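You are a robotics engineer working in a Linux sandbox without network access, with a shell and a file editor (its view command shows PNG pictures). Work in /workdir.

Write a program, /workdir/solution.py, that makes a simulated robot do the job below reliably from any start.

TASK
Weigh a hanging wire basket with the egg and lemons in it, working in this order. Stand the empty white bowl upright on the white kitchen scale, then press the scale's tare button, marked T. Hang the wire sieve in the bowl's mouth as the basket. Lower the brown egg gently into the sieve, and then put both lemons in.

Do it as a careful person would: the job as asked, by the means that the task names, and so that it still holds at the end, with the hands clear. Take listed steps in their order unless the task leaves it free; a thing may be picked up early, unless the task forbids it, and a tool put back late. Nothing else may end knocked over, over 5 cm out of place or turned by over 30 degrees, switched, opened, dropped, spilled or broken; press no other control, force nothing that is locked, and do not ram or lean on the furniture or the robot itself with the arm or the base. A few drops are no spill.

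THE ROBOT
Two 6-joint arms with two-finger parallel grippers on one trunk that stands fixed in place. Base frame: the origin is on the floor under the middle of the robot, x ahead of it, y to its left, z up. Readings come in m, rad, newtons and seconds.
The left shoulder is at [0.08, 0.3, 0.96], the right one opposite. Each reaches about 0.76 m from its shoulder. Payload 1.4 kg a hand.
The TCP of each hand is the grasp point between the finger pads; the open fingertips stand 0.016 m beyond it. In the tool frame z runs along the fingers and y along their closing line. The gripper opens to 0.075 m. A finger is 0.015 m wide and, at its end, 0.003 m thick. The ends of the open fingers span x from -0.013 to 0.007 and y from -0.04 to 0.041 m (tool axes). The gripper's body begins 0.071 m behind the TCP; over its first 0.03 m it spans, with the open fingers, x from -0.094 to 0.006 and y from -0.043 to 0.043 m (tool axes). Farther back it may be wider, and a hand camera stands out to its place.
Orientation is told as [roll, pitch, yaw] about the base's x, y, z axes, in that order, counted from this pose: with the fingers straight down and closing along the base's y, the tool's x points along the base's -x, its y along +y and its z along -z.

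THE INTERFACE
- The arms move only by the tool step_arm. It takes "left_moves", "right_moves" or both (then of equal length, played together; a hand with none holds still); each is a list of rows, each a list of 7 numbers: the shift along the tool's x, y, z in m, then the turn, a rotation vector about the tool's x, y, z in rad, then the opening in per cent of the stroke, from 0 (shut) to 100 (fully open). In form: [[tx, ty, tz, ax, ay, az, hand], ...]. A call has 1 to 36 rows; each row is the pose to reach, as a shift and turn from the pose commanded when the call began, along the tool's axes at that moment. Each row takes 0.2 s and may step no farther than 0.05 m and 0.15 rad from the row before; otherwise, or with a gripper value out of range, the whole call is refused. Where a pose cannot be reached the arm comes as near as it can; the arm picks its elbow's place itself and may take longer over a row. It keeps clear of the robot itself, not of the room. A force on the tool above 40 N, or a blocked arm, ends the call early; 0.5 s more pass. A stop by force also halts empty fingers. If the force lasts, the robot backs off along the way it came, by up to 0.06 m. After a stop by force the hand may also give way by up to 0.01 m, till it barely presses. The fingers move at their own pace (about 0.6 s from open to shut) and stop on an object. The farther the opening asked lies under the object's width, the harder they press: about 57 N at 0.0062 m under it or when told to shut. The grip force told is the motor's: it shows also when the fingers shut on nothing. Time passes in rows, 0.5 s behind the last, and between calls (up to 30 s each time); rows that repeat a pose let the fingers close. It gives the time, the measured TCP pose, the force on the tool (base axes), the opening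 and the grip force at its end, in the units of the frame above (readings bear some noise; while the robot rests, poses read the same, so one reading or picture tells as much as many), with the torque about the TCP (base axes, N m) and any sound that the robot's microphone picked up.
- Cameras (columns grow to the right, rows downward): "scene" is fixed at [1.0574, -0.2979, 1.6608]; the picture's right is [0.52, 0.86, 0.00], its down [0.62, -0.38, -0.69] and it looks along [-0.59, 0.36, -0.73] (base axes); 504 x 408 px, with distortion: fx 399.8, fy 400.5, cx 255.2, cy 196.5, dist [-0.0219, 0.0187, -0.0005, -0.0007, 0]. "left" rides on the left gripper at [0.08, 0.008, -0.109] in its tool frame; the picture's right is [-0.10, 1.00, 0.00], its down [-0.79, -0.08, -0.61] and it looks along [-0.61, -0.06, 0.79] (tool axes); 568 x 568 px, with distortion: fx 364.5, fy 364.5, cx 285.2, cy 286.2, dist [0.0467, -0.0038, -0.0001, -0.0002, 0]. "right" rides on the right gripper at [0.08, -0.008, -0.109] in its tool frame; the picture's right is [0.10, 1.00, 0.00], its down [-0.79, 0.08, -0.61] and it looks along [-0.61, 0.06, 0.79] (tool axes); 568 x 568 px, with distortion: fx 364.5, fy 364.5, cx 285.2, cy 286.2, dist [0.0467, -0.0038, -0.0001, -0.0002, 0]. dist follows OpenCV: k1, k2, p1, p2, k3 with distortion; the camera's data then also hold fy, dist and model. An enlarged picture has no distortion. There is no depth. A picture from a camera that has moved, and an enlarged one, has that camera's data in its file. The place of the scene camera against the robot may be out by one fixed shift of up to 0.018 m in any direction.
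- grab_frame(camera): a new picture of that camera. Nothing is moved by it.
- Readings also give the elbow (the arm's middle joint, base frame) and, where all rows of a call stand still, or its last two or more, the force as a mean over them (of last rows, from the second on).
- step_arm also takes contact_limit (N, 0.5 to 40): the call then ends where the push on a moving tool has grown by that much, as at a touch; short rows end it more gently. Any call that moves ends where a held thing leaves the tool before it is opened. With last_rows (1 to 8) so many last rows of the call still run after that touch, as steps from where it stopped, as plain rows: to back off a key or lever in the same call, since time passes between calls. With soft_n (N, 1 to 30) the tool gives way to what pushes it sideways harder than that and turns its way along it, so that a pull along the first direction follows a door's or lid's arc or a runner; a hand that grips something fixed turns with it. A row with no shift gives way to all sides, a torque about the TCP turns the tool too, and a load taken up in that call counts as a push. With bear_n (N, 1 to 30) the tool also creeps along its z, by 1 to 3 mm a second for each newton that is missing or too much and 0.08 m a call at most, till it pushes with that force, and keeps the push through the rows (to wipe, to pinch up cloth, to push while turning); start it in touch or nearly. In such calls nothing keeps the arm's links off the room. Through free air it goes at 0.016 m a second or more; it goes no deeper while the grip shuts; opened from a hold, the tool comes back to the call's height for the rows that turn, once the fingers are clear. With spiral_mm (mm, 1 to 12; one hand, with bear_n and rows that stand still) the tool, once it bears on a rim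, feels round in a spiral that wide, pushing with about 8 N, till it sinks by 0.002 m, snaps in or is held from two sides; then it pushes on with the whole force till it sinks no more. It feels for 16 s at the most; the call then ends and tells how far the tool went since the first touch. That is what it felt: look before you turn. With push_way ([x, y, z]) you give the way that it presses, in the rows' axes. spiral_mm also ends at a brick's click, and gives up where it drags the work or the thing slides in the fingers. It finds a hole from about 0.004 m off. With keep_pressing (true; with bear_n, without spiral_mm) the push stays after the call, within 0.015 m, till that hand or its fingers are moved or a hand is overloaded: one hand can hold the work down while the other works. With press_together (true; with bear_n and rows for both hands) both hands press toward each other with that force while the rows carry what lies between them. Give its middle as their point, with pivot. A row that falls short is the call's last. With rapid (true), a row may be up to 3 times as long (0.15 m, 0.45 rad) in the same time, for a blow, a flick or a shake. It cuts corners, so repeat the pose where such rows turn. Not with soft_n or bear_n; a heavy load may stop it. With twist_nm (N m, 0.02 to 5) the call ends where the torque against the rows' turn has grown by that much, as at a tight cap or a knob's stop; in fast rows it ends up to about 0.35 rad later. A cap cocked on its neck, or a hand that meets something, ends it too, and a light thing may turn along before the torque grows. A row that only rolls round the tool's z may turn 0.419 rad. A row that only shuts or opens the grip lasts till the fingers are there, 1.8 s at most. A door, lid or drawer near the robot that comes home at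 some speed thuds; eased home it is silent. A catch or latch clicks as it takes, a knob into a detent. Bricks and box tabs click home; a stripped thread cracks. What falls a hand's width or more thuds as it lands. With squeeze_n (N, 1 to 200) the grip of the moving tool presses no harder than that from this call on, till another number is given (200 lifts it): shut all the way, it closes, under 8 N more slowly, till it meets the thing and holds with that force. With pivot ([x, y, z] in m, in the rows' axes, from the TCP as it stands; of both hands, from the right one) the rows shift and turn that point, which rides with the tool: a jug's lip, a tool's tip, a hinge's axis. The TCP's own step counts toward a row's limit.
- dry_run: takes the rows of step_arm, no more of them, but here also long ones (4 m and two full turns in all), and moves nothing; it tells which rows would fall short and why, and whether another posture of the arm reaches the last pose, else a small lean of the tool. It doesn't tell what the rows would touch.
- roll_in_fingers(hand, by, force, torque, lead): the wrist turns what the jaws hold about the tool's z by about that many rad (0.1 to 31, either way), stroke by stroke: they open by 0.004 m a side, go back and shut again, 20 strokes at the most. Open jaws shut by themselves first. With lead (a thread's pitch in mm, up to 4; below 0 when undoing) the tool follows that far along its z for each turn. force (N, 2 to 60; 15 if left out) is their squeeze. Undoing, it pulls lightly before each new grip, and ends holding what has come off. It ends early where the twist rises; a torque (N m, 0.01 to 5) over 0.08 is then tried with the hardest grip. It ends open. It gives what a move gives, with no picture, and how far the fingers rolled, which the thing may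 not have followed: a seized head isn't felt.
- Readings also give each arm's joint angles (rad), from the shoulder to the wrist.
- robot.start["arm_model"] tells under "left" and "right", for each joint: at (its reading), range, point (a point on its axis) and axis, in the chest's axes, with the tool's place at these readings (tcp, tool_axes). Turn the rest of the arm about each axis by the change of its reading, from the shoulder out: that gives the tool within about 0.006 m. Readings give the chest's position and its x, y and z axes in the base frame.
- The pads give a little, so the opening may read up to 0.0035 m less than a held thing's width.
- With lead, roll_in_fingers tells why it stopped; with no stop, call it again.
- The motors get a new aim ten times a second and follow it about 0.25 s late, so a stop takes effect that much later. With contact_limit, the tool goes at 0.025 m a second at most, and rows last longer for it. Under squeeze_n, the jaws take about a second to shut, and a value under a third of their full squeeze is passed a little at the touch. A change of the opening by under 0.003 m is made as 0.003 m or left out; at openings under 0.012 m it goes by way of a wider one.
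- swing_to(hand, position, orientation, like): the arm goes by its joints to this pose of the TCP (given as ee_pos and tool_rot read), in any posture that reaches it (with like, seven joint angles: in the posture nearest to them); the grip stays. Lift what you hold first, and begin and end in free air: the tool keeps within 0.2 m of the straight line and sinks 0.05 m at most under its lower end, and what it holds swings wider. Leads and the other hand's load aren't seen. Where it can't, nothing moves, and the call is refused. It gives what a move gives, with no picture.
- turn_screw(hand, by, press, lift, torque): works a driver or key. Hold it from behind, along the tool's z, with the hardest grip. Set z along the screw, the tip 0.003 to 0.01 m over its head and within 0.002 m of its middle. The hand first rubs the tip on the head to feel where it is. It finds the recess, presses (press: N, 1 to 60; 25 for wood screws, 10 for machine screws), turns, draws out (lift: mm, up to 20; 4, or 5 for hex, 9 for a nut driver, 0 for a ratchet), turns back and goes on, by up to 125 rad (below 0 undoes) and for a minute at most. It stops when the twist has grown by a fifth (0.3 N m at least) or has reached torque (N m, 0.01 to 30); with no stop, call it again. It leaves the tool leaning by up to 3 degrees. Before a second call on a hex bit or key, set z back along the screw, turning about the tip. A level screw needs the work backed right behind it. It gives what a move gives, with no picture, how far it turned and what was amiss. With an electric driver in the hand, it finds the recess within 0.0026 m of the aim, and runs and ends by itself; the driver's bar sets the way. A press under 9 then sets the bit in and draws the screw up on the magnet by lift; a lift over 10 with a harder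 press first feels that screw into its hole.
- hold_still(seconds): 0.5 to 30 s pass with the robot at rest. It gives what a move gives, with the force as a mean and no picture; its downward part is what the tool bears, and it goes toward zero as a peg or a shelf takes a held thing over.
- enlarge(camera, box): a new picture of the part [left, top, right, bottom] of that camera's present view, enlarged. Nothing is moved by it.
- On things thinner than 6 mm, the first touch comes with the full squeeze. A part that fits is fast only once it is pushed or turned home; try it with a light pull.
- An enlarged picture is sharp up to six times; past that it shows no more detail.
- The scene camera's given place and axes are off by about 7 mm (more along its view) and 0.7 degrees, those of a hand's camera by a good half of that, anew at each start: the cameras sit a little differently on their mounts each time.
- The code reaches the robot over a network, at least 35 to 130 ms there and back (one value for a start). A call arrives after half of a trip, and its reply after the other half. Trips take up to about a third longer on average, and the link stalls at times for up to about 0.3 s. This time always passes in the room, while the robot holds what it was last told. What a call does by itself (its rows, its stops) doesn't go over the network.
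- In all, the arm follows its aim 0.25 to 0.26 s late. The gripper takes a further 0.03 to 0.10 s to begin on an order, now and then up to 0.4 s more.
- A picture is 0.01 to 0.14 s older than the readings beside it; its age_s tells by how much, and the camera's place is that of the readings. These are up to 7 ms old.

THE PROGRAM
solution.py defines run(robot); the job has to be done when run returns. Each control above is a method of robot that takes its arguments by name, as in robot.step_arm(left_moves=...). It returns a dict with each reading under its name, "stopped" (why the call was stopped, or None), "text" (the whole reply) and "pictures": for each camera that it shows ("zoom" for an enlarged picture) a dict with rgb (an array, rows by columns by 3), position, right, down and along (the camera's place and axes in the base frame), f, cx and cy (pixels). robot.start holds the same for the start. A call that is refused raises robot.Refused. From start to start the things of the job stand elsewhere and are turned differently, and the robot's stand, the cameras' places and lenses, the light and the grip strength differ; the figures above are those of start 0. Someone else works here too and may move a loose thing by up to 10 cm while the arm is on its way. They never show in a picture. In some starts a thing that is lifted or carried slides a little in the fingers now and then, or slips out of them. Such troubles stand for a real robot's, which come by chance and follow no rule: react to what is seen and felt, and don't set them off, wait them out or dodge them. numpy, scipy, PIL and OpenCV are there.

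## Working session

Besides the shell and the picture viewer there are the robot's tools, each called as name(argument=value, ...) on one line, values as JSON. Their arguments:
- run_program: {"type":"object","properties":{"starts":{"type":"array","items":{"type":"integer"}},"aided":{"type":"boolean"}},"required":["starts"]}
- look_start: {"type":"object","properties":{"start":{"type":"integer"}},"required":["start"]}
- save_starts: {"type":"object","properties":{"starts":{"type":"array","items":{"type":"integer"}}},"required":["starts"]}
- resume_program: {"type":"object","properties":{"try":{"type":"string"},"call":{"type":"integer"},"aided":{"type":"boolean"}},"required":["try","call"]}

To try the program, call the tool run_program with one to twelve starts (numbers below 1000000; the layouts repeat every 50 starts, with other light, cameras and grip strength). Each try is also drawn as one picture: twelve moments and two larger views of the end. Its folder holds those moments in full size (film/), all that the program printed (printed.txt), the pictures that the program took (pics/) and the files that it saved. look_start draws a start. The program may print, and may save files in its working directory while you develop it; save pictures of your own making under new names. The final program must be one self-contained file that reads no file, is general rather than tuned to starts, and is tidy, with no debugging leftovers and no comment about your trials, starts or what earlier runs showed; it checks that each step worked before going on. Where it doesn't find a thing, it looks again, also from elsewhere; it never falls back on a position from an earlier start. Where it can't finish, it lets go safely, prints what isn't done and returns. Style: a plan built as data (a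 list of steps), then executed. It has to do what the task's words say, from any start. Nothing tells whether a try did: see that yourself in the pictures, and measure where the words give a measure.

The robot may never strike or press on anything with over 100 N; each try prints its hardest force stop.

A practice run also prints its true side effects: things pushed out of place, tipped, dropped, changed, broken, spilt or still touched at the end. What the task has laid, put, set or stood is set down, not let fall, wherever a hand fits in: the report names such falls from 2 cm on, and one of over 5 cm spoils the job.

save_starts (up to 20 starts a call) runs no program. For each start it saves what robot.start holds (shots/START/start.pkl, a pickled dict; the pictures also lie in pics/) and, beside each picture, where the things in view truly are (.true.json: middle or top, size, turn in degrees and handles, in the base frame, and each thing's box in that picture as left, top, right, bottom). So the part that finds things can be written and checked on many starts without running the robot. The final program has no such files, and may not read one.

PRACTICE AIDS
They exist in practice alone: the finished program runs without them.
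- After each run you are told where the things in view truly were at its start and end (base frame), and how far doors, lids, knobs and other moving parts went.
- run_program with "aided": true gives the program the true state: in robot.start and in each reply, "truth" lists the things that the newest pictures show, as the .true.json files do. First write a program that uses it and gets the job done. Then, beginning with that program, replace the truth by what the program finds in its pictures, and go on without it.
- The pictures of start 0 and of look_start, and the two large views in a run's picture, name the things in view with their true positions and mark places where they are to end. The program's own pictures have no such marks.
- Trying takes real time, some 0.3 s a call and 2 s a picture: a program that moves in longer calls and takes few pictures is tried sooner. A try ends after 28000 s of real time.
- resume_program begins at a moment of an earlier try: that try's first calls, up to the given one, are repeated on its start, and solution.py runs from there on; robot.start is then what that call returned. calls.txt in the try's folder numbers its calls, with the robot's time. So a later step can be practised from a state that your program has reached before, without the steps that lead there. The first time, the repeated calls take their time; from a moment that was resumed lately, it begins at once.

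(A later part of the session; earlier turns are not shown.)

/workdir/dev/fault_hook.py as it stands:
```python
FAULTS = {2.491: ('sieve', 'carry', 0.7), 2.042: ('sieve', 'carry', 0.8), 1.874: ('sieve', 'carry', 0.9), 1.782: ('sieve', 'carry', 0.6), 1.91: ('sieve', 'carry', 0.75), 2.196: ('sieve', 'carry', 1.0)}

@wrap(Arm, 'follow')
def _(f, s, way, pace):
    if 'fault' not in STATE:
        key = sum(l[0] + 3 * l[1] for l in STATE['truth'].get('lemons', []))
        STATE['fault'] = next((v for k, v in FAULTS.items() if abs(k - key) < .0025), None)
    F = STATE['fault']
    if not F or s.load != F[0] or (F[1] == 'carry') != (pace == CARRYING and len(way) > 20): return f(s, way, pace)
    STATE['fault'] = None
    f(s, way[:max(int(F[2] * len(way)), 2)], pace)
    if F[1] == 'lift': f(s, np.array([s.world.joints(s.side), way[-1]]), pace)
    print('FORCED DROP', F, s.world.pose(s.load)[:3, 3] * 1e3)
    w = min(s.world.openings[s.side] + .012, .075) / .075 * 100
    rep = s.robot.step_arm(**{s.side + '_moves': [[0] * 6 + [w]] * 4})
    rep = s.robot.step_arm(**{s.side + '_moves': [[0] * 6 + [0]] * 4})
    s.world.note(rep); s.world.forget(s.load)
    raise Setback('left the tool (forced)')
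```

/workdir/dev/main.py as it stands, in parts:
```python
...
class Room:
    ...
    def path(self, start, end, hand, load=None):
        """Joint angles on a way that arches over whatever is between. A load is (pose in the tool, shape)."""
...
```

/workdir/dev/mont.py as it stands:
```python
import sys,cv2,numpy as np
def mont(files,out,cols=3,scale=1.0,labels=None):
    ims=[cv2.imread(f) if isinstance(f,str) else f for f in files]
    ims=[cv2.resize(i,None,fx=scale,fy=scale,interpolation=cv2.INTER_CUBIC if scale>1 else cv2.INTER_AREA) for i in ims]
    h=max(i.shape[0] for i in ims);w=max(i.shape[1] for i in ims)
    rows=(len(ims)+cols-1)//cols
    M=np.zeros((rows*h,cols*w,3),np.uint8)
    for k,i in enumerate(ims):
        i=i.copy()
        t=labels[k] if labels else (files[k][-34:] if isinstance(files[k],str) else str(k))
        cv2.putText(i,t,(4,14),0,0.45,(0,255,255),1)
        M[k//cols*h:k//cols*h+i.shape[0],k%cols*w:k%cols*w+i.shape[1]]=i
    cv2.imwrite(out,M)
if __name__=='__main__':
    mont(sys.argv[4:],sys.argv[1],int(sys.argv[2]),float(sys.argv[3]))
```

run_program(starts=[300,301,302,303,304,305], aided=true)

```text
start 300: the program ran to its end; ended at 1094 s after 392 calls; force stops 0; side effects: none; picture: runs/022_start300/film.png
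truly, at the start (base frame, m): cereal bowl middle [0.58, 0.21, 0.934], turned -180.0 degrees; kitchen scale pan top [0.578, 0.01, 0.918], turned -90.0 degrees; kitchen scale tare button middle [0.474, -0.045, 0.919], slid to -0.0 (shut 0.0, open 0.002); sieve middle [0.6, -0.19, 0.946], turned -180.0 degrees; egg middle [0.42, -0.14, 0.92], turned -22.0 degrees; lemon middle [0.449, 0.17, 0.928]; lemon middle [0.506, 0.342, 0.929]; glass mixing bowl middle [0.5, -0.51, 0.959], turned -90.0 degrees; top baking unit drawer middle [0.584, -0.338, 0.771], slid to 0.0 (shut 0.0, open 0.475); second baking unit drawer middle [0.584, -0.338, 0.629], slid to 0.0 (shut 0.0, open 0.475); kitchen scale middle [0.56, 0.01, 0.909], turned -90.0 degrees; biscuit dough middle [0.7, 0.35, 0.912]; right baking cupboard door middle [0.386, 0.184, 0.506], turned to 0.0 degrees (shut 0.0, open 108.0); whisk middle [0.689, -0.502, 0.922], turned 62.0 degrees
truly, at the end (base frame, m): cereal bowl middle [0.574, 0.005, 0.952], turned 165.0 degrees; kitchen scale tare button middle [0.474, -0.045, 0.919], slid to -0.0 (shut 0.0, open 0.002); sieve middle [0.517, 0.032, 1.001], turned 154.0 degrees; egg middle [0.588, 0.033, 0.982], turned -70.0 degrees; lemon middle [0.575, -0.023, 0.992]; lemon middle [0.542, 0.025, 0.997]; glass mixing bowl middle [0.5, -0.51, 0.959], turned -90.0 degrees; top baking unit drawer middle [0.584, -0.338, 0.771], slid to 0.0 (shut 0.0, open 0.475)
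truly, parts that move: kitchen scale tare button slides from 0 (shut) to 2 (open) mm: -0 at the start, -0 to 0.7 on the way, -0 at the end; top baking unit drawer slides from 0 (shut) to 475 (open) mm: 0 at the start, 0 to 0 on the way, 0 at the end; second baking unit drawer slides from 0 (shut) to 475 (open) mm: 0 at the start, 0 to 0 on the way, 0 at the end; right baking cupboard door turns from 0 (shut) to 108 (open) degrees: 0 at the start, 0 to 0 on the way, 0 at the end; cooker back left knob turns from 180 (shut) to 0 (open) degrees: 180 at the start, 180 to 180 on the way, 180 at the end
bring the empty hands above the things
find the things
stand the bowl on the scale
press the tare button
hang the sieve in the bowl
FORCED DROP ('sieve', 'carry', 0.7) [ 624.1  -21.3 1129.7]
setback: left the tool (forced)
bring the empty hands above the things
find the things
hang the sieve in the bowl
setback: there is no free way to the bowl
bring the empty hands above the things
find the things
hang the sieve in the bowl
lower the egg into the sieve
put the first lemon in
put the second lemon in
draw back and look the result over
all done

start 301: the program ran to its end; ended at 341 s after 170 calls; force stops 0; side effects: sieve was dropped, not set down; picture: runs/022_start301/film.png
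truly, at the start (base frame, m): cereal bowl middle [0.53, 0.21, 0.934], turned -180.0 degrees; kitchen scale pan top [0.528, 0.01, 0.918], turned -90.0 degrees; kitchen scale tare button middle [0.424, -0.045, 0.919], slid to -0.0 (shut 0.0, open 0.002); sieve middle [0.55, -0.19, 0.946], turned -180.0 degrees; egg middle [0.37, -0.14, 0.92], turned -22.0 degrees; lemon middle [0.35, 0.176, 0.928]; lemon middle [0.39, 0.258, 0.929]; glass mixing bowl middle [0.45, -0.51, 0.959], turned -90.0 degrees; biscuit dough middle [0.65, 0.35, 0.912]; kitchen scale middle [0.51, 0.01, 0.909], turned -90.0 degrees; top baking unit drawer middle [0.534, -0.338, 0.771], slid to 0.0 (shut 0.0, open 0.475); pastry brush middle [0.7, 0.21, 0.906], turned -2.0 degrees
truly, at the end (base frame, m): cereal bowl middle [0.538, 0.007, 0.952], turned 180.0 degrees; kitchen scale pan top [0.528, 0.01, 0.918], turned -90.0 degrees; kitchen scale tare button middle [0.424, -0.045, 0.919], slid to -0.0 (shut 0.0, open 0.002); sieve middle [0.492, -0.01, 0.984], turned -163.0 degrees; egg middle [0.37, -0.14, 0.92], turned -22.0 degrees; lemon middle [0.35, 0.176, 0.928]; lemon middle [0.39, 0.258, 0.929]; glass mixing bowl middle [0.45, -0.51, 0.959], turned -90.0 degrees; biscuit dough middle [0.65, 0.35, 0.912]; whisk middle [0.639, -0.502, 0.922], turned 62.0 degrees
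truly, parts that move: kitchen scale tare button slides from 0 (shut) to 2 (open) mm: -0 at the start, -0 to 0.7 on the way, -0 at the end; top baking unit drawer slides from 0 (shut) to 475 (open) mm: 0 at the start, 0 to 0 on the way, 0 at the end
find the things
stand the bowl on the scale
press the tare button
hang the sieve in the bowl
FORCED DROP ('sieve', 'carry', 0.8) [ 574.8    2.6 1153.2]
setback: left the tool (forced)
bring the empty hands above the things
find the things
hang the sieve in the bowl
setback: the bowl is not where it was
find the things
stand the bowl on the scale
setback: neither arm can get there
stand the bowl on the scale
setback: neither arm can get there
stand the bowl on the scale
setback: neither arm can get there
stand the bowl on the scale
setback: neither arm can get there
not done: stand the bowl on the scale; hang the sieve in the bowl; lower the egg into the sieve; put the first lemon in; put the second lemon in; draw back and look the result over

start 302: the program ran to its end; ended at 568 s after 269 calls; force stops 0; side effects: none; picture: runs/022_start302/film.png
truly, at the start (base frame, m): cereal bowl middle [0.58, 0.16, 0.934], turned -180.0 degrees; kitchen scale pan top [0.578, -0.04, 0.918], turned -90.0 degrees; kitchen scale tare button middle [0.474, -0.095, 0.919], slid to -0.0 (shut 0.0, open 0.002); sieve middle [0.6, -0.24, 0.946], turned -180.0 degrees; egg middle [0.42, -0.19, 0.92], turned -22.0 degrees; lemon middle [0.446, 0.118, 0.928]; lemon middle [0.405, 0.223, 0.929]; top baking unit drawer middle [0.584, -0.388, 0.771], slid to 0.0 (shut 0.0, open 0.475); glass mixing bowl middle [0.5, -0.56, 0.959], turned -90.0 degrees; kitchen scale middle [0.56, -0.04, 0.909], turned -90.0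 degrees; second baking unit drawer middle [0.584, -0.388, 0.629], slid to 0.0 (shut 0.0, open 0.475); biscuit dough middle [0.7, 0.3, 0.912]; left baking cupboard door middle [0.386, 0.572, 0.506], turned to 0.0 degrees (shut 0.0, open 108.0)
truly, at the end (base frame, m): cereal bowl middle [0.578, -0.046, 0.952], turned -177.0 degrees; kitchen scale pan top [0.578, -0.04, 0.918], turned -90.0 degrees; kitchen scale tare button middle [0.474, -0.095, 0.919], slid to -0.0 (shut 0.0, open 0.002); sieve middle [0.514, -0.056, 1.01], turned -171.0 degrees; egg middle [0.61, -0.037, 0.982], turned -69.0 degrees; lemon middle [0.58, -0.078, 0.989]; lemon middle [0.566, -0.021, 0.999]; glass mixing bowl middle [0.5, -0.56, 0.959], turned -90.0 degrees; top baking unit drawer middle [0.584, -0.388, 0.771], slid to 0.0 (shut 0.0, open 0.475)
truly, parts that move: kitchen scale tare button slides from 0 (shut) to 2 (open) mm: -0 at the start, -0 to 1.9 on the way, -0 at the end; top baking unit drawer slides from 0 (shut) to 475 (open) mm: 0 at the start, 0 to 0 on the way, 0 at the end; second baking unit drawer slides from 0 (shut) to 475 (open) mm: 0 at the start, 0 to 0 on the way, 0 at the end; left baking cupboard door turns from 0 (shut) to 108 (open) degrees: 0 at the start, 0 to 0 on the way, 0 at the end; right baking cupboard door turns from 0 (shut) to 108 (open) degrees: 0 at the start, 0 to 0 on the way, 0 at the end
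bring the empty hands above the things
find the things
stand the bowl on the scale
press the tare button
hang the sieve in the bowl
FORCED DROP ('sieve', 'carry', 0.9) [ 578.8  -49.6 1098.1]
setback: left the tool (forced)
bring the empty hands above the things
find the things
hang the sieve in the bowl
lower the egg into the sieve
put the first lemon in
put the second lemon in
draw back and look the result over
all done

start 303: the program ran to its end; ended at 3823 s after 799 calls; force stops 0; side effects: none; picture: runs/022_start303/film.png
truly, at the start (base frame, m): cereal bowl middle [0.63, 0.21, 0.934], turned -180.0 degrees; kitchen scale pan top [0.628, 0.01, 0.918], turned -90.0 degrees; kitchen scale tare button middle [0.524, -0.045, 0.919], slid to -0.0 (shut 0.0, open 0.002); sieve middle [0.65, -0.19, 0.946], turned -180.0 degrees; egg middle [0.47, -0.14, 0.92], turned -22.0 degrees; lemon middle [0.437, 0.035, 0.928]; lemon middle [0.505, 0.245, 0.929]; glass mixing bowl middle [0.55, -0.51, 0.959], turned -90.0 degrees; top baking unit drawer middle [0.634, -0.338, 0.771], slid to 0.0 (shut 0.0, open 0.475); right baking cupboard door middle [0.436, 0.184, 0.506], turned to 0.0 degrees (shut 0.0, open 108.0); second baking unit drawer middle [0.634, -0.338, 0.629], slid to 0.0 (shut 0.0, open 0.475); kitchen scale middle [0.61, 0.01, 0.909], turned -90.0 degrees; biscuit dough middle [0.75, 0.35, 0.912]
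truly, at the end (base frame, m): cereal bowl middle [0.614, 0.01, 0.952], turned 176.0 degrees; kitchen scale pan top [0.628, 0.01, 0.918], turned -90.0 degrees; kitchen scale tare button middle [0.524, -0.045, 0.919], slid to -0.0 (shut 0.0, open 0.002); sieve middle [0.525, -0.257, 0.929], turned 151.0 degrees; egg middle [0.47, -0.14, 0.92], turned -22.0 degrees; lemon middle [0.437, 0.035, 0.928]; lemon middle [0.505, 0.245, 0.929]; glass mixing bowl middle [0.55, -0.51, 0.959], turned -90.0 degrees
truly, parts that move: kitchen scale tare button slides from 0 (shut) to 2 (open) mm: -0 at the start, -0 to 2 on the way, -0 at the end; top baking unit drawer slides from 0 (shut) to 475 (open) mm: 0 at the start, 0 to 0 on the way, 0 at the end; right baking cupboard door turns from 0 (shut) to 108 (open) degrees: 0 at the start, 0 to 0 on the way, 0 at the end; second baking unit drawer slides from 0 (shut) to 475 (open) mm: 0 at the start, 0 to 0 on the way, 0 at the end
bring the empty hands above the things
find the things
stand the bowl on the scale
press the tare button
hang the sieve in the bowl
FORCED DROP ('sieve', 'carry', 0.6) [ 683.9  -91.  1121.6]
setback: left the tool (forced)
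bring the empty hands above the things
find the things
setback: the sieve is nowhere to be seen
find the things
setback: the sieve is nowhere to be seen
find the things
setback: the sieve is nowhere to be seen
find the things
setback: the sieve is nowhere to be seen
find the things
setback: the sieve is nowhere to be seen
find the things
setback: the sieve is nowhere to be seen
find the things
setback: the sieve is nowhere to be seen
not done: find the things; hang the sieve in the bowl; lower the egg into the sieve; put the first lemon in; put the second lemon in; draw back and look the result over

start 304: the program ran to its end; ended at 3181 s after 708 calls; force stops 0; side effects: none; picture: runs/022_start304/film.png
truly, at the start (base frame, m): cereal bowl middle [0.63, 0.11, 0.934], turned -180.0 degrees; kitchen scale pan top [0.628, -0.09, 0.918], turned -90.0 degrees; kitchen scale tare button middle [0.524, -0.145, 0.919], slid to -0.0 (shut 0.0, open 0.002); sieve middle [0.65, -0.29, 0.946], turned -180.0 degrees; egg middle [0.47, -0.24, 0.92], turned -22.0 degrees; lemon middle [0.438, 0.083, 0.928]; lemon middle [0.446, 0.259, 0.929]; kitchen scale middle [0.61, -0.09, 0.909], turned -90.0 degrees; top baking unit drawer middle [0.634, -0.438, 0.771], slid to 0.0 (shut 0.0, open 0.475); glass mixing bowl middle [0.55, -0.61, 0.959], turned -90.0 degrees; second baking unit drawer middle [0.634, -0.438, 0.629], slid to 0.0 (shut 0.0, open 0.475); biscuit dough middle [0.75, 0.25, 0.912]
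truly, at the end (base frame, m): cereal bowl middle [0.619, -0.093, 0.952], turned -160.0 degrees; kitchen scale pan top [0.628, -0.09, 0.918], turned -90.0 degrees; kitchen scale tare button middle [0.524, -0.145, 0.919], slid to -0.0 (shut 0.0, open 0.002); sieve middle [0.579, -0.125, 0.988], turned -163.0 degrees; egg middle [0.47, -0.24, 0.92], turned -22.0 degrees; lemon middle [0.438, 0.083, 0.928]; lemon middle [0.446, 0.259, 0.929]; glass mixing bowl middle [0.55, -0.61, 0.959], turned -90.0 degrees
truly, parts that move: kitchen scale tare button slides from 0 (shut) to 2 (open) mm: -0 at the start, -0 to 0.3 on the way, -0 at the end; top baking unit drawer slides from 0 (shut) to 475 (open) mm: 0 at the start, 0 to 0 on the way, 0 at the end; second baking unit drawer slides from 0 (shut) to 475 (open) mm: 0 at the start, 0 to 0 on the way, 0 at the end
bring the empty hands above the things
find the things
stand the bowl on the scale
press the tare button
hang the sieve in the bowl
FORCED DROP ('sieve', 'carry', 0.75) [ 660.3 -147.6 1116.5]
setback: left the tool (forced)
bring the empty hands above the things
find the things
setback: the sieve is nowhere to be seen
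find the things
setback: the sieve is nowhere to be seen
find the things
setback: the sieve is not where it was
find the things
setback: the sieve is nowhere to be seen
find the things
setback: the sieve is nowhere to be seen
find the things
setback: the sieve is nowhere to be seen
find the things
hang the sieve in the bowl
setback: neither arm can get there
hang the sieve in the bowl
setback: neither arm can get there
hang the sieve in the bowl
setback: neither arm can get there
hang the sieve in the bowl
setback: neither arm can get there
not done: hang the sieve in the bowl; lower the egg into the sieve; put the first lemon in; put the second lemon in; draw back and look the result over

start 305: the program ran to its end; ended at 493 s after 276 calls; force stops 0; side effects: none; picture: runs/022_start305/film.png
truly, at the start (base frame, m): cereal bowl middle [0.599, 0.146, 0.934], turned -2.0 degrees; kitchen scale pan top [0.628, -0.04, 0.918], turned -90.0 degrees; kitchen scale tare button middle [0.524, -0.095, 0.919], slid to -0.0 (shut 0.0, open 0.002); sieve middle [0.65, -0.24, 0.946], turned -180.0 degrees; egg middle [0.47, -0.19, 0.92], turned -22.0 degrees; lemon middle [0.451, 0.136, 0.928]; lemon middle [0.446, 0.297, 0.929]; top baking unit drawer middle [0.634, -0.388, 0.771], slid to 0.0 (shut 0.0, open 0.475); glass mixing bowl middle [0.55, -0.56, 0.959], turned -90.0 degrees; kitchen scale middle [0.61, -0.04, 0.909], turned -90.0 degrees; second baking unit drawer middle [0.634, -0.388, 0.629], slid to 0.0 (shut 0.0, open 0.475); right baking cupboard door middle [0.436, 0.134, 0.506], turned to 0.0 degrees (shut 0.0, open 108.0)
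truly, at the end (base frame, m): cereal bowl middle [0.614, -0.042, 0.952], turned 10.0 degrees; kitchen scale pan top [0.628, -0.04, 0.918], turned -90.0 degrees; kitchen scale tare button middle [0.524, -0.095, 0.919], slid to -0.0 (shut 0.0, open 0.002); sieve middle [0.55, -0.052, 1.008], turned -172.0 degrees; egg middle [0.634, -0.032, 0.982], turned -91.0 degrees; lemon middle [0.61, -0.072, 0.99]; lemon middle [0.586, -0.015, 1.004]; glass mixing bowl middle [0.55, -0.56, 0.959], turned -90.0 degrees
truly, parts that move: kitchen scale tare button slides from 0 (shut) to 2 (open) mm: -0 at the start, -0 to 0.9 on the way, -0 at the end; top baking unit drawer slides from 0 (shut) to 475 (open) mm: 0 at the start, 0 to 0 on the way, 0 at the end; second baking unit drawer slides from 0 (shut) to 475 (open) mm: 0 at the start, 0 to 0 on the way, 0 at the end; right baking cupboard door turns from 0 (shut) to 108 (open) degrees: 0 at the start, 0 to 0 on the way, 0 at the end
bring the empty hands above the things
find the things
stand the bowl on the scale
press the tare button
hang the sieve in the bowl
FORCED DROP ('sieve', 'carry', 1.0) [ 618.7  -53.2 1083.6]
setback: left the tool (forced)
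bring the empty hands above the things
find the things
hang the sieve in the bowl
lower the egg into the sieve
put the first lemon in
put the second lemon in
draw back and look the result over
all done
```

```bash
cd /workdir; grep -h "slid [a-z][a-z][a-z] " runs/022_start*/log.txt | awk '{$1="";$2="";print}' | sort -k3,3 | cut -c1-60 | tr '\n' ';'; echo; for s in 301 300; do echo == $s; sed -n '/FORCED/,$p' runs/022_start$s/log.txt | grep -v "travel\|slide\|fingers" | sed -e 's/\[[slr][0-9].*\] at/ at/' | cut -c1-150 | head -34; done; python3 - <<'EOF'
import sys; sys.path.insert(0,'/workdir/dev')
import cv2,glob
from mont import mont
mont([cv2.imread(sorted(glob.glob(f'/workdir/runs/022_start{s}/film/*'))[k]) for s,k in ((300,5),(301,11),(303,11),(304,11))],'/workdir/view/a.png',2,1.3,['300','301','303','304'])
EOF
```

```text
  slid egg [ 0.6 -0. 2.6];  slid sie [ 0.5 -1.8 0.2];  slid sie [ 0.8 -0.5 1. ];  slid sie [ 1.3 -0.1 -3. ];  slid sie [ 1.4 -1.4 0.6];  slid sie [ 1.5 -0.8 2.8];  slid sie [ 2.1 -0.2 0.2];  slid sie [ 3. -0.6 1.2];  slid sec [-0.1 0.3 3.1];  slid egg [-0.5 -0.2 0. ];  slid sec [-0.6 0.1 -3.1];  slid sie [-0.6 -0.2 -1.9];  slid fir [-0.8 -0.3 -2.2];  slid fir [-0.9 -0.6 -1.3];  slid fir [-1.1 -0.5 0.6];  slid sec [-1.5 -0.1 1.4];  slid egg [-1.9 1.3 0.3];  slid sie [3.1 0.2 1.8];  slid sie [4.5 0.3 1.2];  117.0] slid bow [4.1 1.6 0.9];  83.5] slid bow [-1.6 3. -2.7];  86.7] slid bow [-0.8 -0.3 -2.7];  88.0] slid bow [ 0.5 -1.9 -3.2];  95.3] slid bow [-0. 0.1 -7.1];  99.3] slid bow [ 0.7 0.1 -2.9];
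== 301
[102 179.8] ##### FORCED DROP ('sieve', 'carry', 0.8) [ 574.8    2.6 1153.2]
[103 181.4]    !! None [('heard', 'thud')]
[104 183.1] ##### setback: left the tool (forced)
[104 183.1] ##### bring the empty hands above the things
[107 188.2] ##### find the things
[110 192.6] look sieve 0.97  at [569.6  13.6 972.1] yaw 18 tilt 28.3 err [-0.1  1.6  6.6]
[110 192.6] find sieve [] at [569.6  13.6 972.1] yaw 18 tilt 28.3 err [-0.1  1.6  6.6]
[112 229.8] look sieve 1.0  at [570.4  14.8 971. ] yaw 18 tilt 29.1 err [0.2 3.4 4.4]
[114 237.3] look sieve 1.0  at [570.9  15.4 970.9] yaw 17 tilt 29.3 err [0.6 4.1 3.9]
[114 237.3] ##### hang the sieve in the bowl
[118 241.9] look bowl 0.22  at [532.    7.5 919.9] yaw -16 tilt 0.6 err [-6.   0.5  1.9]
[118 241.9] ##### setback: the bowl is not where it was
[118 241.9] ##### find the things
[121 241.9] look bowl 0.22  at [840. 310. 900.] yaw 0 tilt 0.0 err [302. 303. -18.]
[123 241.9] look bowl 0.3  at [501.5 -40.8 917.9] yaw 0 tilt 0.1 err [-36.5 -47.8  -0.1]
[125 241.9] look bowl 0.29  at [581.5   1.2 917.9] yaw 0 tilt 0.1 err [43.5 -5.8 -0.1]
[127 248.2] look bowl None [] at [ 440. -486.  900.] yaw 0 tilt 0.0 err [ -98. -493.  -18.]
[131 254.5] look bowl None [] at [ 816. -462.  910.] yaw 0 tilt 0.0 err [ 278. -469.   -8.]
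[133 257.3] look bowl None [] at [ 670. -496.  910.] yaw 0 tilt 0.0 err [ 132. -503.   -8.]
[141 275.6] look bowl 0.04  at [ 688. -264.  900.] yaw 0 tilt 0.0 err [ 150. -271.  -18.]
[146 286.4] look bowl 0.25  at [648.  98. 900.] yaw 0 tilt 0.0 err [110.  91. -18.]
[148 286.4] look bowl 0.18  at [452. 238. 910.] yaw 0 tilt 0.0 err [-86. 231.  -8.]
[150 286.4] look bowl 0.17  at [392.  86. 910.] yaw 0 tilt 0.0 err [-146.   79.   -8.]
[152 286.4] look bowl 0.15  at [458.  72. 900.] yaw 0 tilt 0.0 err [-80.  65. -18.]
[156 292.1] look bowl 0.79  at [538.8  15.4 914.2] yaw -0 tilt 6.9 err [ 0.8  8.4 -3.8]
[156 292.1] find bowl [] at [538.8  15.4 914.2] yaw -0 tilt 6.9 err [ 0.8  8.4 -3.8]
[160 300.8] look bowl 0.64  at [538.8  15.4 914.2] yaw -0 tilt 6.9 err [ 0.8  8.4 -3.8]
[164 313.6] look bowl 0.64  at [538.8  15.4 914.2] yaw -0 tilt 6.9 err [ 0.8  8.4 -3.8]
[164 313.6] ##### stand the bowl on the scale
[166 320.2] plan grasp bowl left 4344.8 tilt 37
[166 320.2] plan grasp bowl right 4605.9 tilt 51
[166 320.2] ##### setback: neither arm can get there
[166 320.2] ##### stand the bowl on the scale
[167 320.2] plan grasp bowl left 4344.8 tilt 37
== 300
[112 180.7] ##### FORCED DROP ('sieve', 'carry', 0.7) [ 624.1  -21.3 1129.7]
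[113 182.3]    !! None [('heard', 'thud')]
[114 184.1] ##### setback: left the tool (forced)
[114 184.1] ##### bring the empty hands above the things
[117 189.6] ##### find the things
[121 193.0] look sieve 0.5  at [639.2  43.2 957.5] yaw 65 tilt 15.0 err [60.  7. 17.]
[125 229.5] look sieve 0.32  at [602.  142.  910.6] yaw 95 tilt 21.5 err [ 69.8  85.2 -46.6]
[127 229.5] look sieve 0.28  at [583.7 -20.6 964. ] yaw -52 tilt 28.8 err [ 7.4 71.4  0.2]
[129 229.5] look sieve 0.42  at [617.2  95.6 957.5] yaw 80 tilt 15.0 err [78.3 46.6 17. ]
[133 246.2] look sieve 0.28  at [ 456. -438.  900.] yaw 90 tilt 6.5 err [ -83.  -485.3  -37.9]
[135 246.2] look sieve 0.51  at [ 400. -378.  904.] yaw 105 tilt 14.0 err [-119.9 -428.3  -43.2]
[143 319.9] look sieve 0.34  at [ 730. -488.  900.] yaw -23 tilt 6.5 err [ 127.9 -440.9  -37.9]
[145 319.9] look sieve 0.43  at [ 486.  -420.   910.6] yaw 123 tilt 21.5 err [ -11.  -464.9  -46.6]
[147 319.9] look sieve 0.41  at [ 552. -500.  900.] yaw -138 tilt 6.5 err [  63.3 -432.9  -37.9]
[150 377.1] look sieve 0.91  at [620.2 -18.5 978.6] yaw 24 tilt 45.6 err [-1.6 -1.5 -1.9]
[150 377.1] find sieve [] at [620.2 -18.5 978.6] yaw 24 tilt 45.6 err [-1.6 -1.5 -1.9]
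[152 414.5] look sieve 1.0  at [621.  -18.1 979.1] yaw 24 tilt 45.2 err [-0.6 -1.5 -1.2]
[154 421.9] look sieve 1.0  at [621.3 -17.5 979.8] yaw 24 tilt 45.3 err [-0.3 -0.7 -0.6]
[154 421.9] ##### hang the sieve in the bowl
[156 425.4] plan grasp sieve left 68.5 tilt 48
[156 425.4] plan grasp sieve right 1163.1 tilt 49
[159 437.3] look sieve 1.0  at [621.2 -17.  980.3] yaw 24 tilt 45.3 err [-0.5 -0.4 -0.1]
[159 437.3] plan grasp sieve left 67.2 tilt 48
[163 442.4] look sieve 1.0  at [621.4 -16.9 980.5] yaw 24 tilt 45.3 err [-0.3 -0.2  0.1]
[166 444.6] look sieve 1.0  at [621.4 -16.8 980.4] yaw 24 tilt 45.3 err [-0.2 -0.2  0. ]
[171 449.9] look sieve 1.0  at [621.5 -16.6 999. ] yaw 23 tilt 43.2 err [0.  0.3 0.5] held [-121.7    3.9   83. ] [   0.1 -176.2    2.4]
[171 449.9] slid sie [ 1.4 -1.4  0.6]
[171 449.9] plan delivery sieve 55.0 tilt 15 rel [12.8 -6.4 37.4]
[174 459.4] look sieve 0.75  at [ 604.6    1.1 1093.2] yaw -24 tilt 32.3 err [2.1 2.2 1.9] held [-123.1    6.1   82.2] [  -1.3 -176.5    2.7]
[174 459.4] look bowl 1.0  at [572.2   8.7 918.9] yaw -16 tilt 0.4 err [-1.8 -0.3  0.9]
[174 459.4] plan delivery sieve 1056.7 tilt 15 rel [12.7 -6.5 37.4]
[174 459.4] ##### setback: there is no free way to the bowl
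[174 459.4] ##### bring the empty hands above the things
[180 476.2]    !! None [('left hand out of reach, approached as far as the arm can', "row 1 (row 1: the arm can't take that pose from this posture; sh
```

View /workdir/view/a.png

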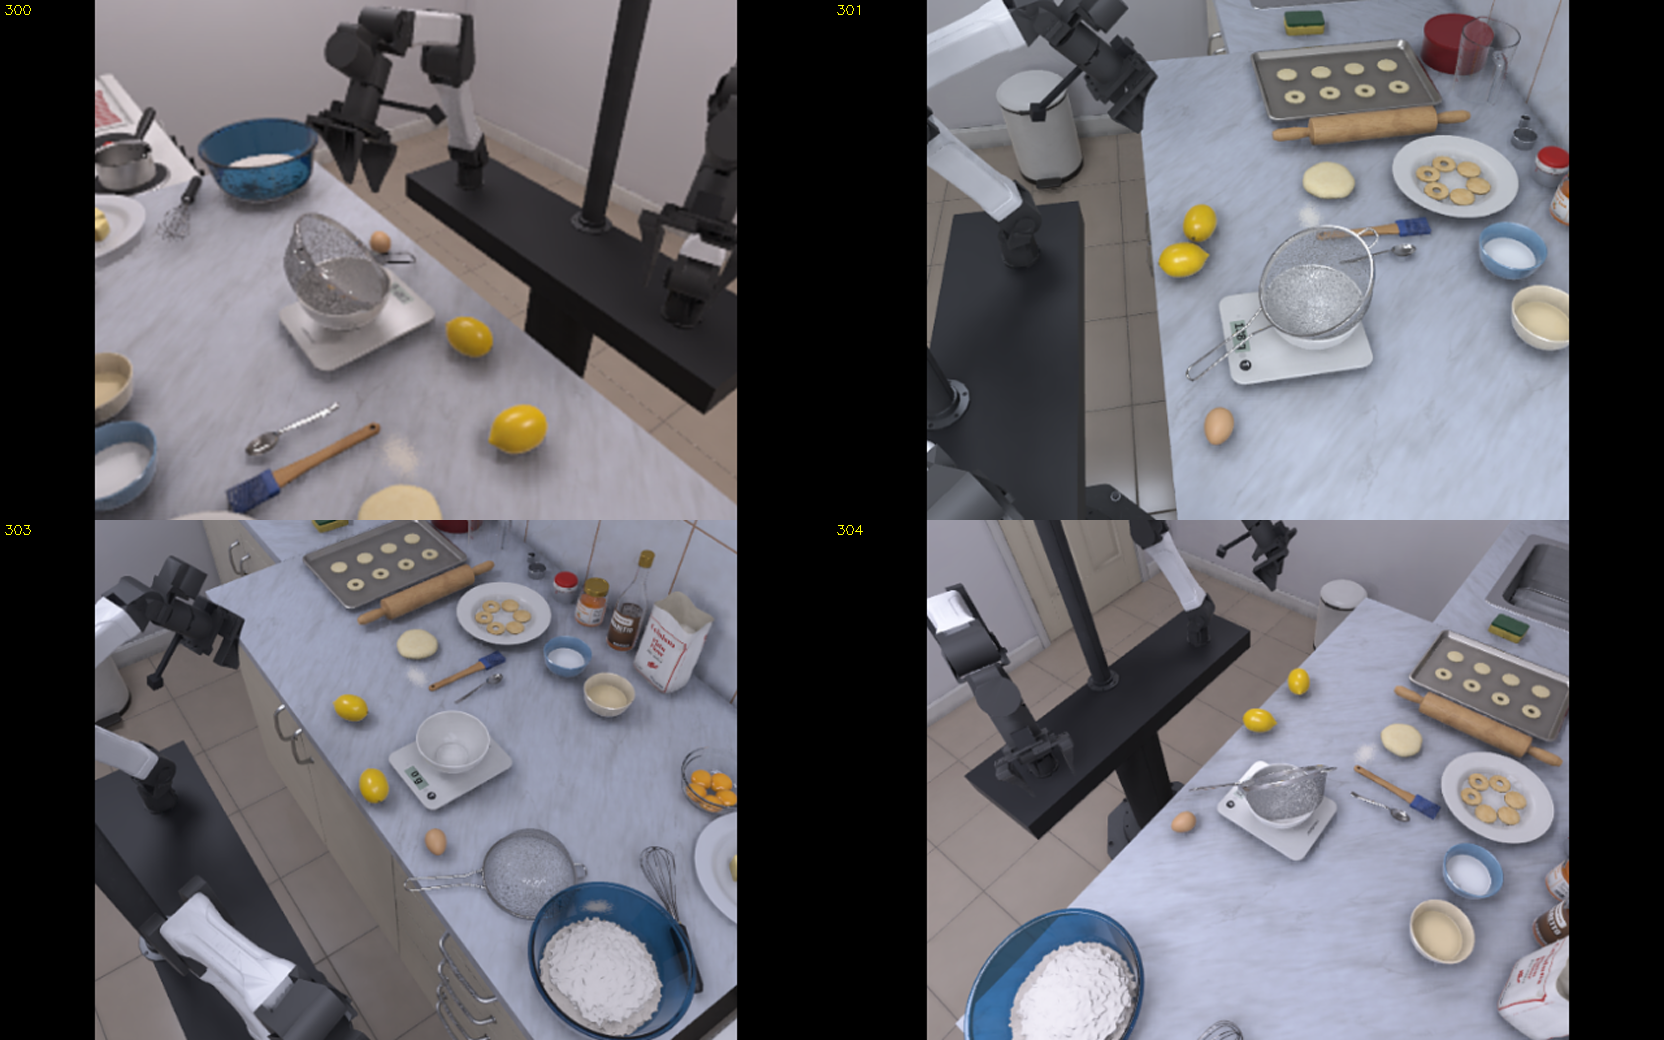

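```bash
cd /workdir && ls && ls runs | tail -20 && cat dev/mk.sh && cat dev/faults.py && wc -l src/*.py
```

```text
__pycache__
dev
pics
runs
shots
solution.py
src
start0
view
020_start209
020_start212
020_start252
020_start262
020_start266
020_start268
021_start101
021_start209
021_start252
021_start253
021_start254
021_start255
021_start256
021_start257
022_start300
022_start301
022_start302
022_start303
022_start304
022_start305
#!/bin/bash
cd /workdir; cat src/*.py > dev/main.py
if [ "$1" = final ]; then cp dev/main.py solution.py; else cat dev/main.py dev/hooks.py dev/fault_hook.py > solution.py; fi
python3 -m py_compile solution.py && wc -l solution.py
"faults.py layout=name:phase:share ... : write the dev hook that forces a drop"
import sys,json,glob
T={}
for a in sys.argv[1:]:
    s,f=a.split('=');n,p,x=f.split(':')
    th=json.load(open(glob.glob(f'/workdir/shots/{int(s)%50}/pics/*scene.true.json')[0]))['things']
    key=round(sum(t['centre'][0]+3*t['centre'][1] for t in th if t['name']=='lemon'),3)
    T[key]=({'l1':'first lemon','l2':'second lemon'}.get(n,n),p,float(x))
open('/workdir/dev/fault_hook.py','w').write('FAULTS = %r\n'%T+'''
@wrap(Arm, 'follow')
def _(f, s, way, pace):
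    if 'fault' not in STATE:
        key = sum(l[0] + 3 * l[1] for l in STATE['truth'].get('lemons', []))
        STATE['fault'] = next((v for k, v in FAULTS.items() if abs(k - key) < .0025), None)
    F = STATE['fault']
    if not F or s.load != F[0] or (F[1] == 'carry') != (pace == CARRYING and len(way) > 20): return f(s, way, pace)
    STATE['fault'] = None
    f(s, way[:max(int(F[2] * len(way)), 2)], pace)
    if F[1] == 'lift': f(s, np.array([s.world.joints(s.side), way[-1]]), pace)
    print('FORCED DROP', F, s.world.pose(s.load)[:3, 3] * 1e3)
    w = min(s.world.openings[s.side] + .012, .075) / .075 * 100
    rep = s.robot.step_arm(**{s.side + '_moves': [[0] * 6 + [w]] * 4})
    rep = s.robot.step_arm(**{s.side + '_moves': [[0] * 6 + [0]] * 4})
    s.world.note(rep); s.world.forget(s.load)
    raise Setback('left the tool (forced)')
''' if T else '')
print(T)
  201 src/a_geometry.py
  200 src/b_shapes.py
  173 src/c_vision.py
  140 src/d_world.py
  205 src/e_eyes.py
  348 src/f_planner.py
  113 src/g_arm.py
  374 src/h_job.py
 1754 total
```

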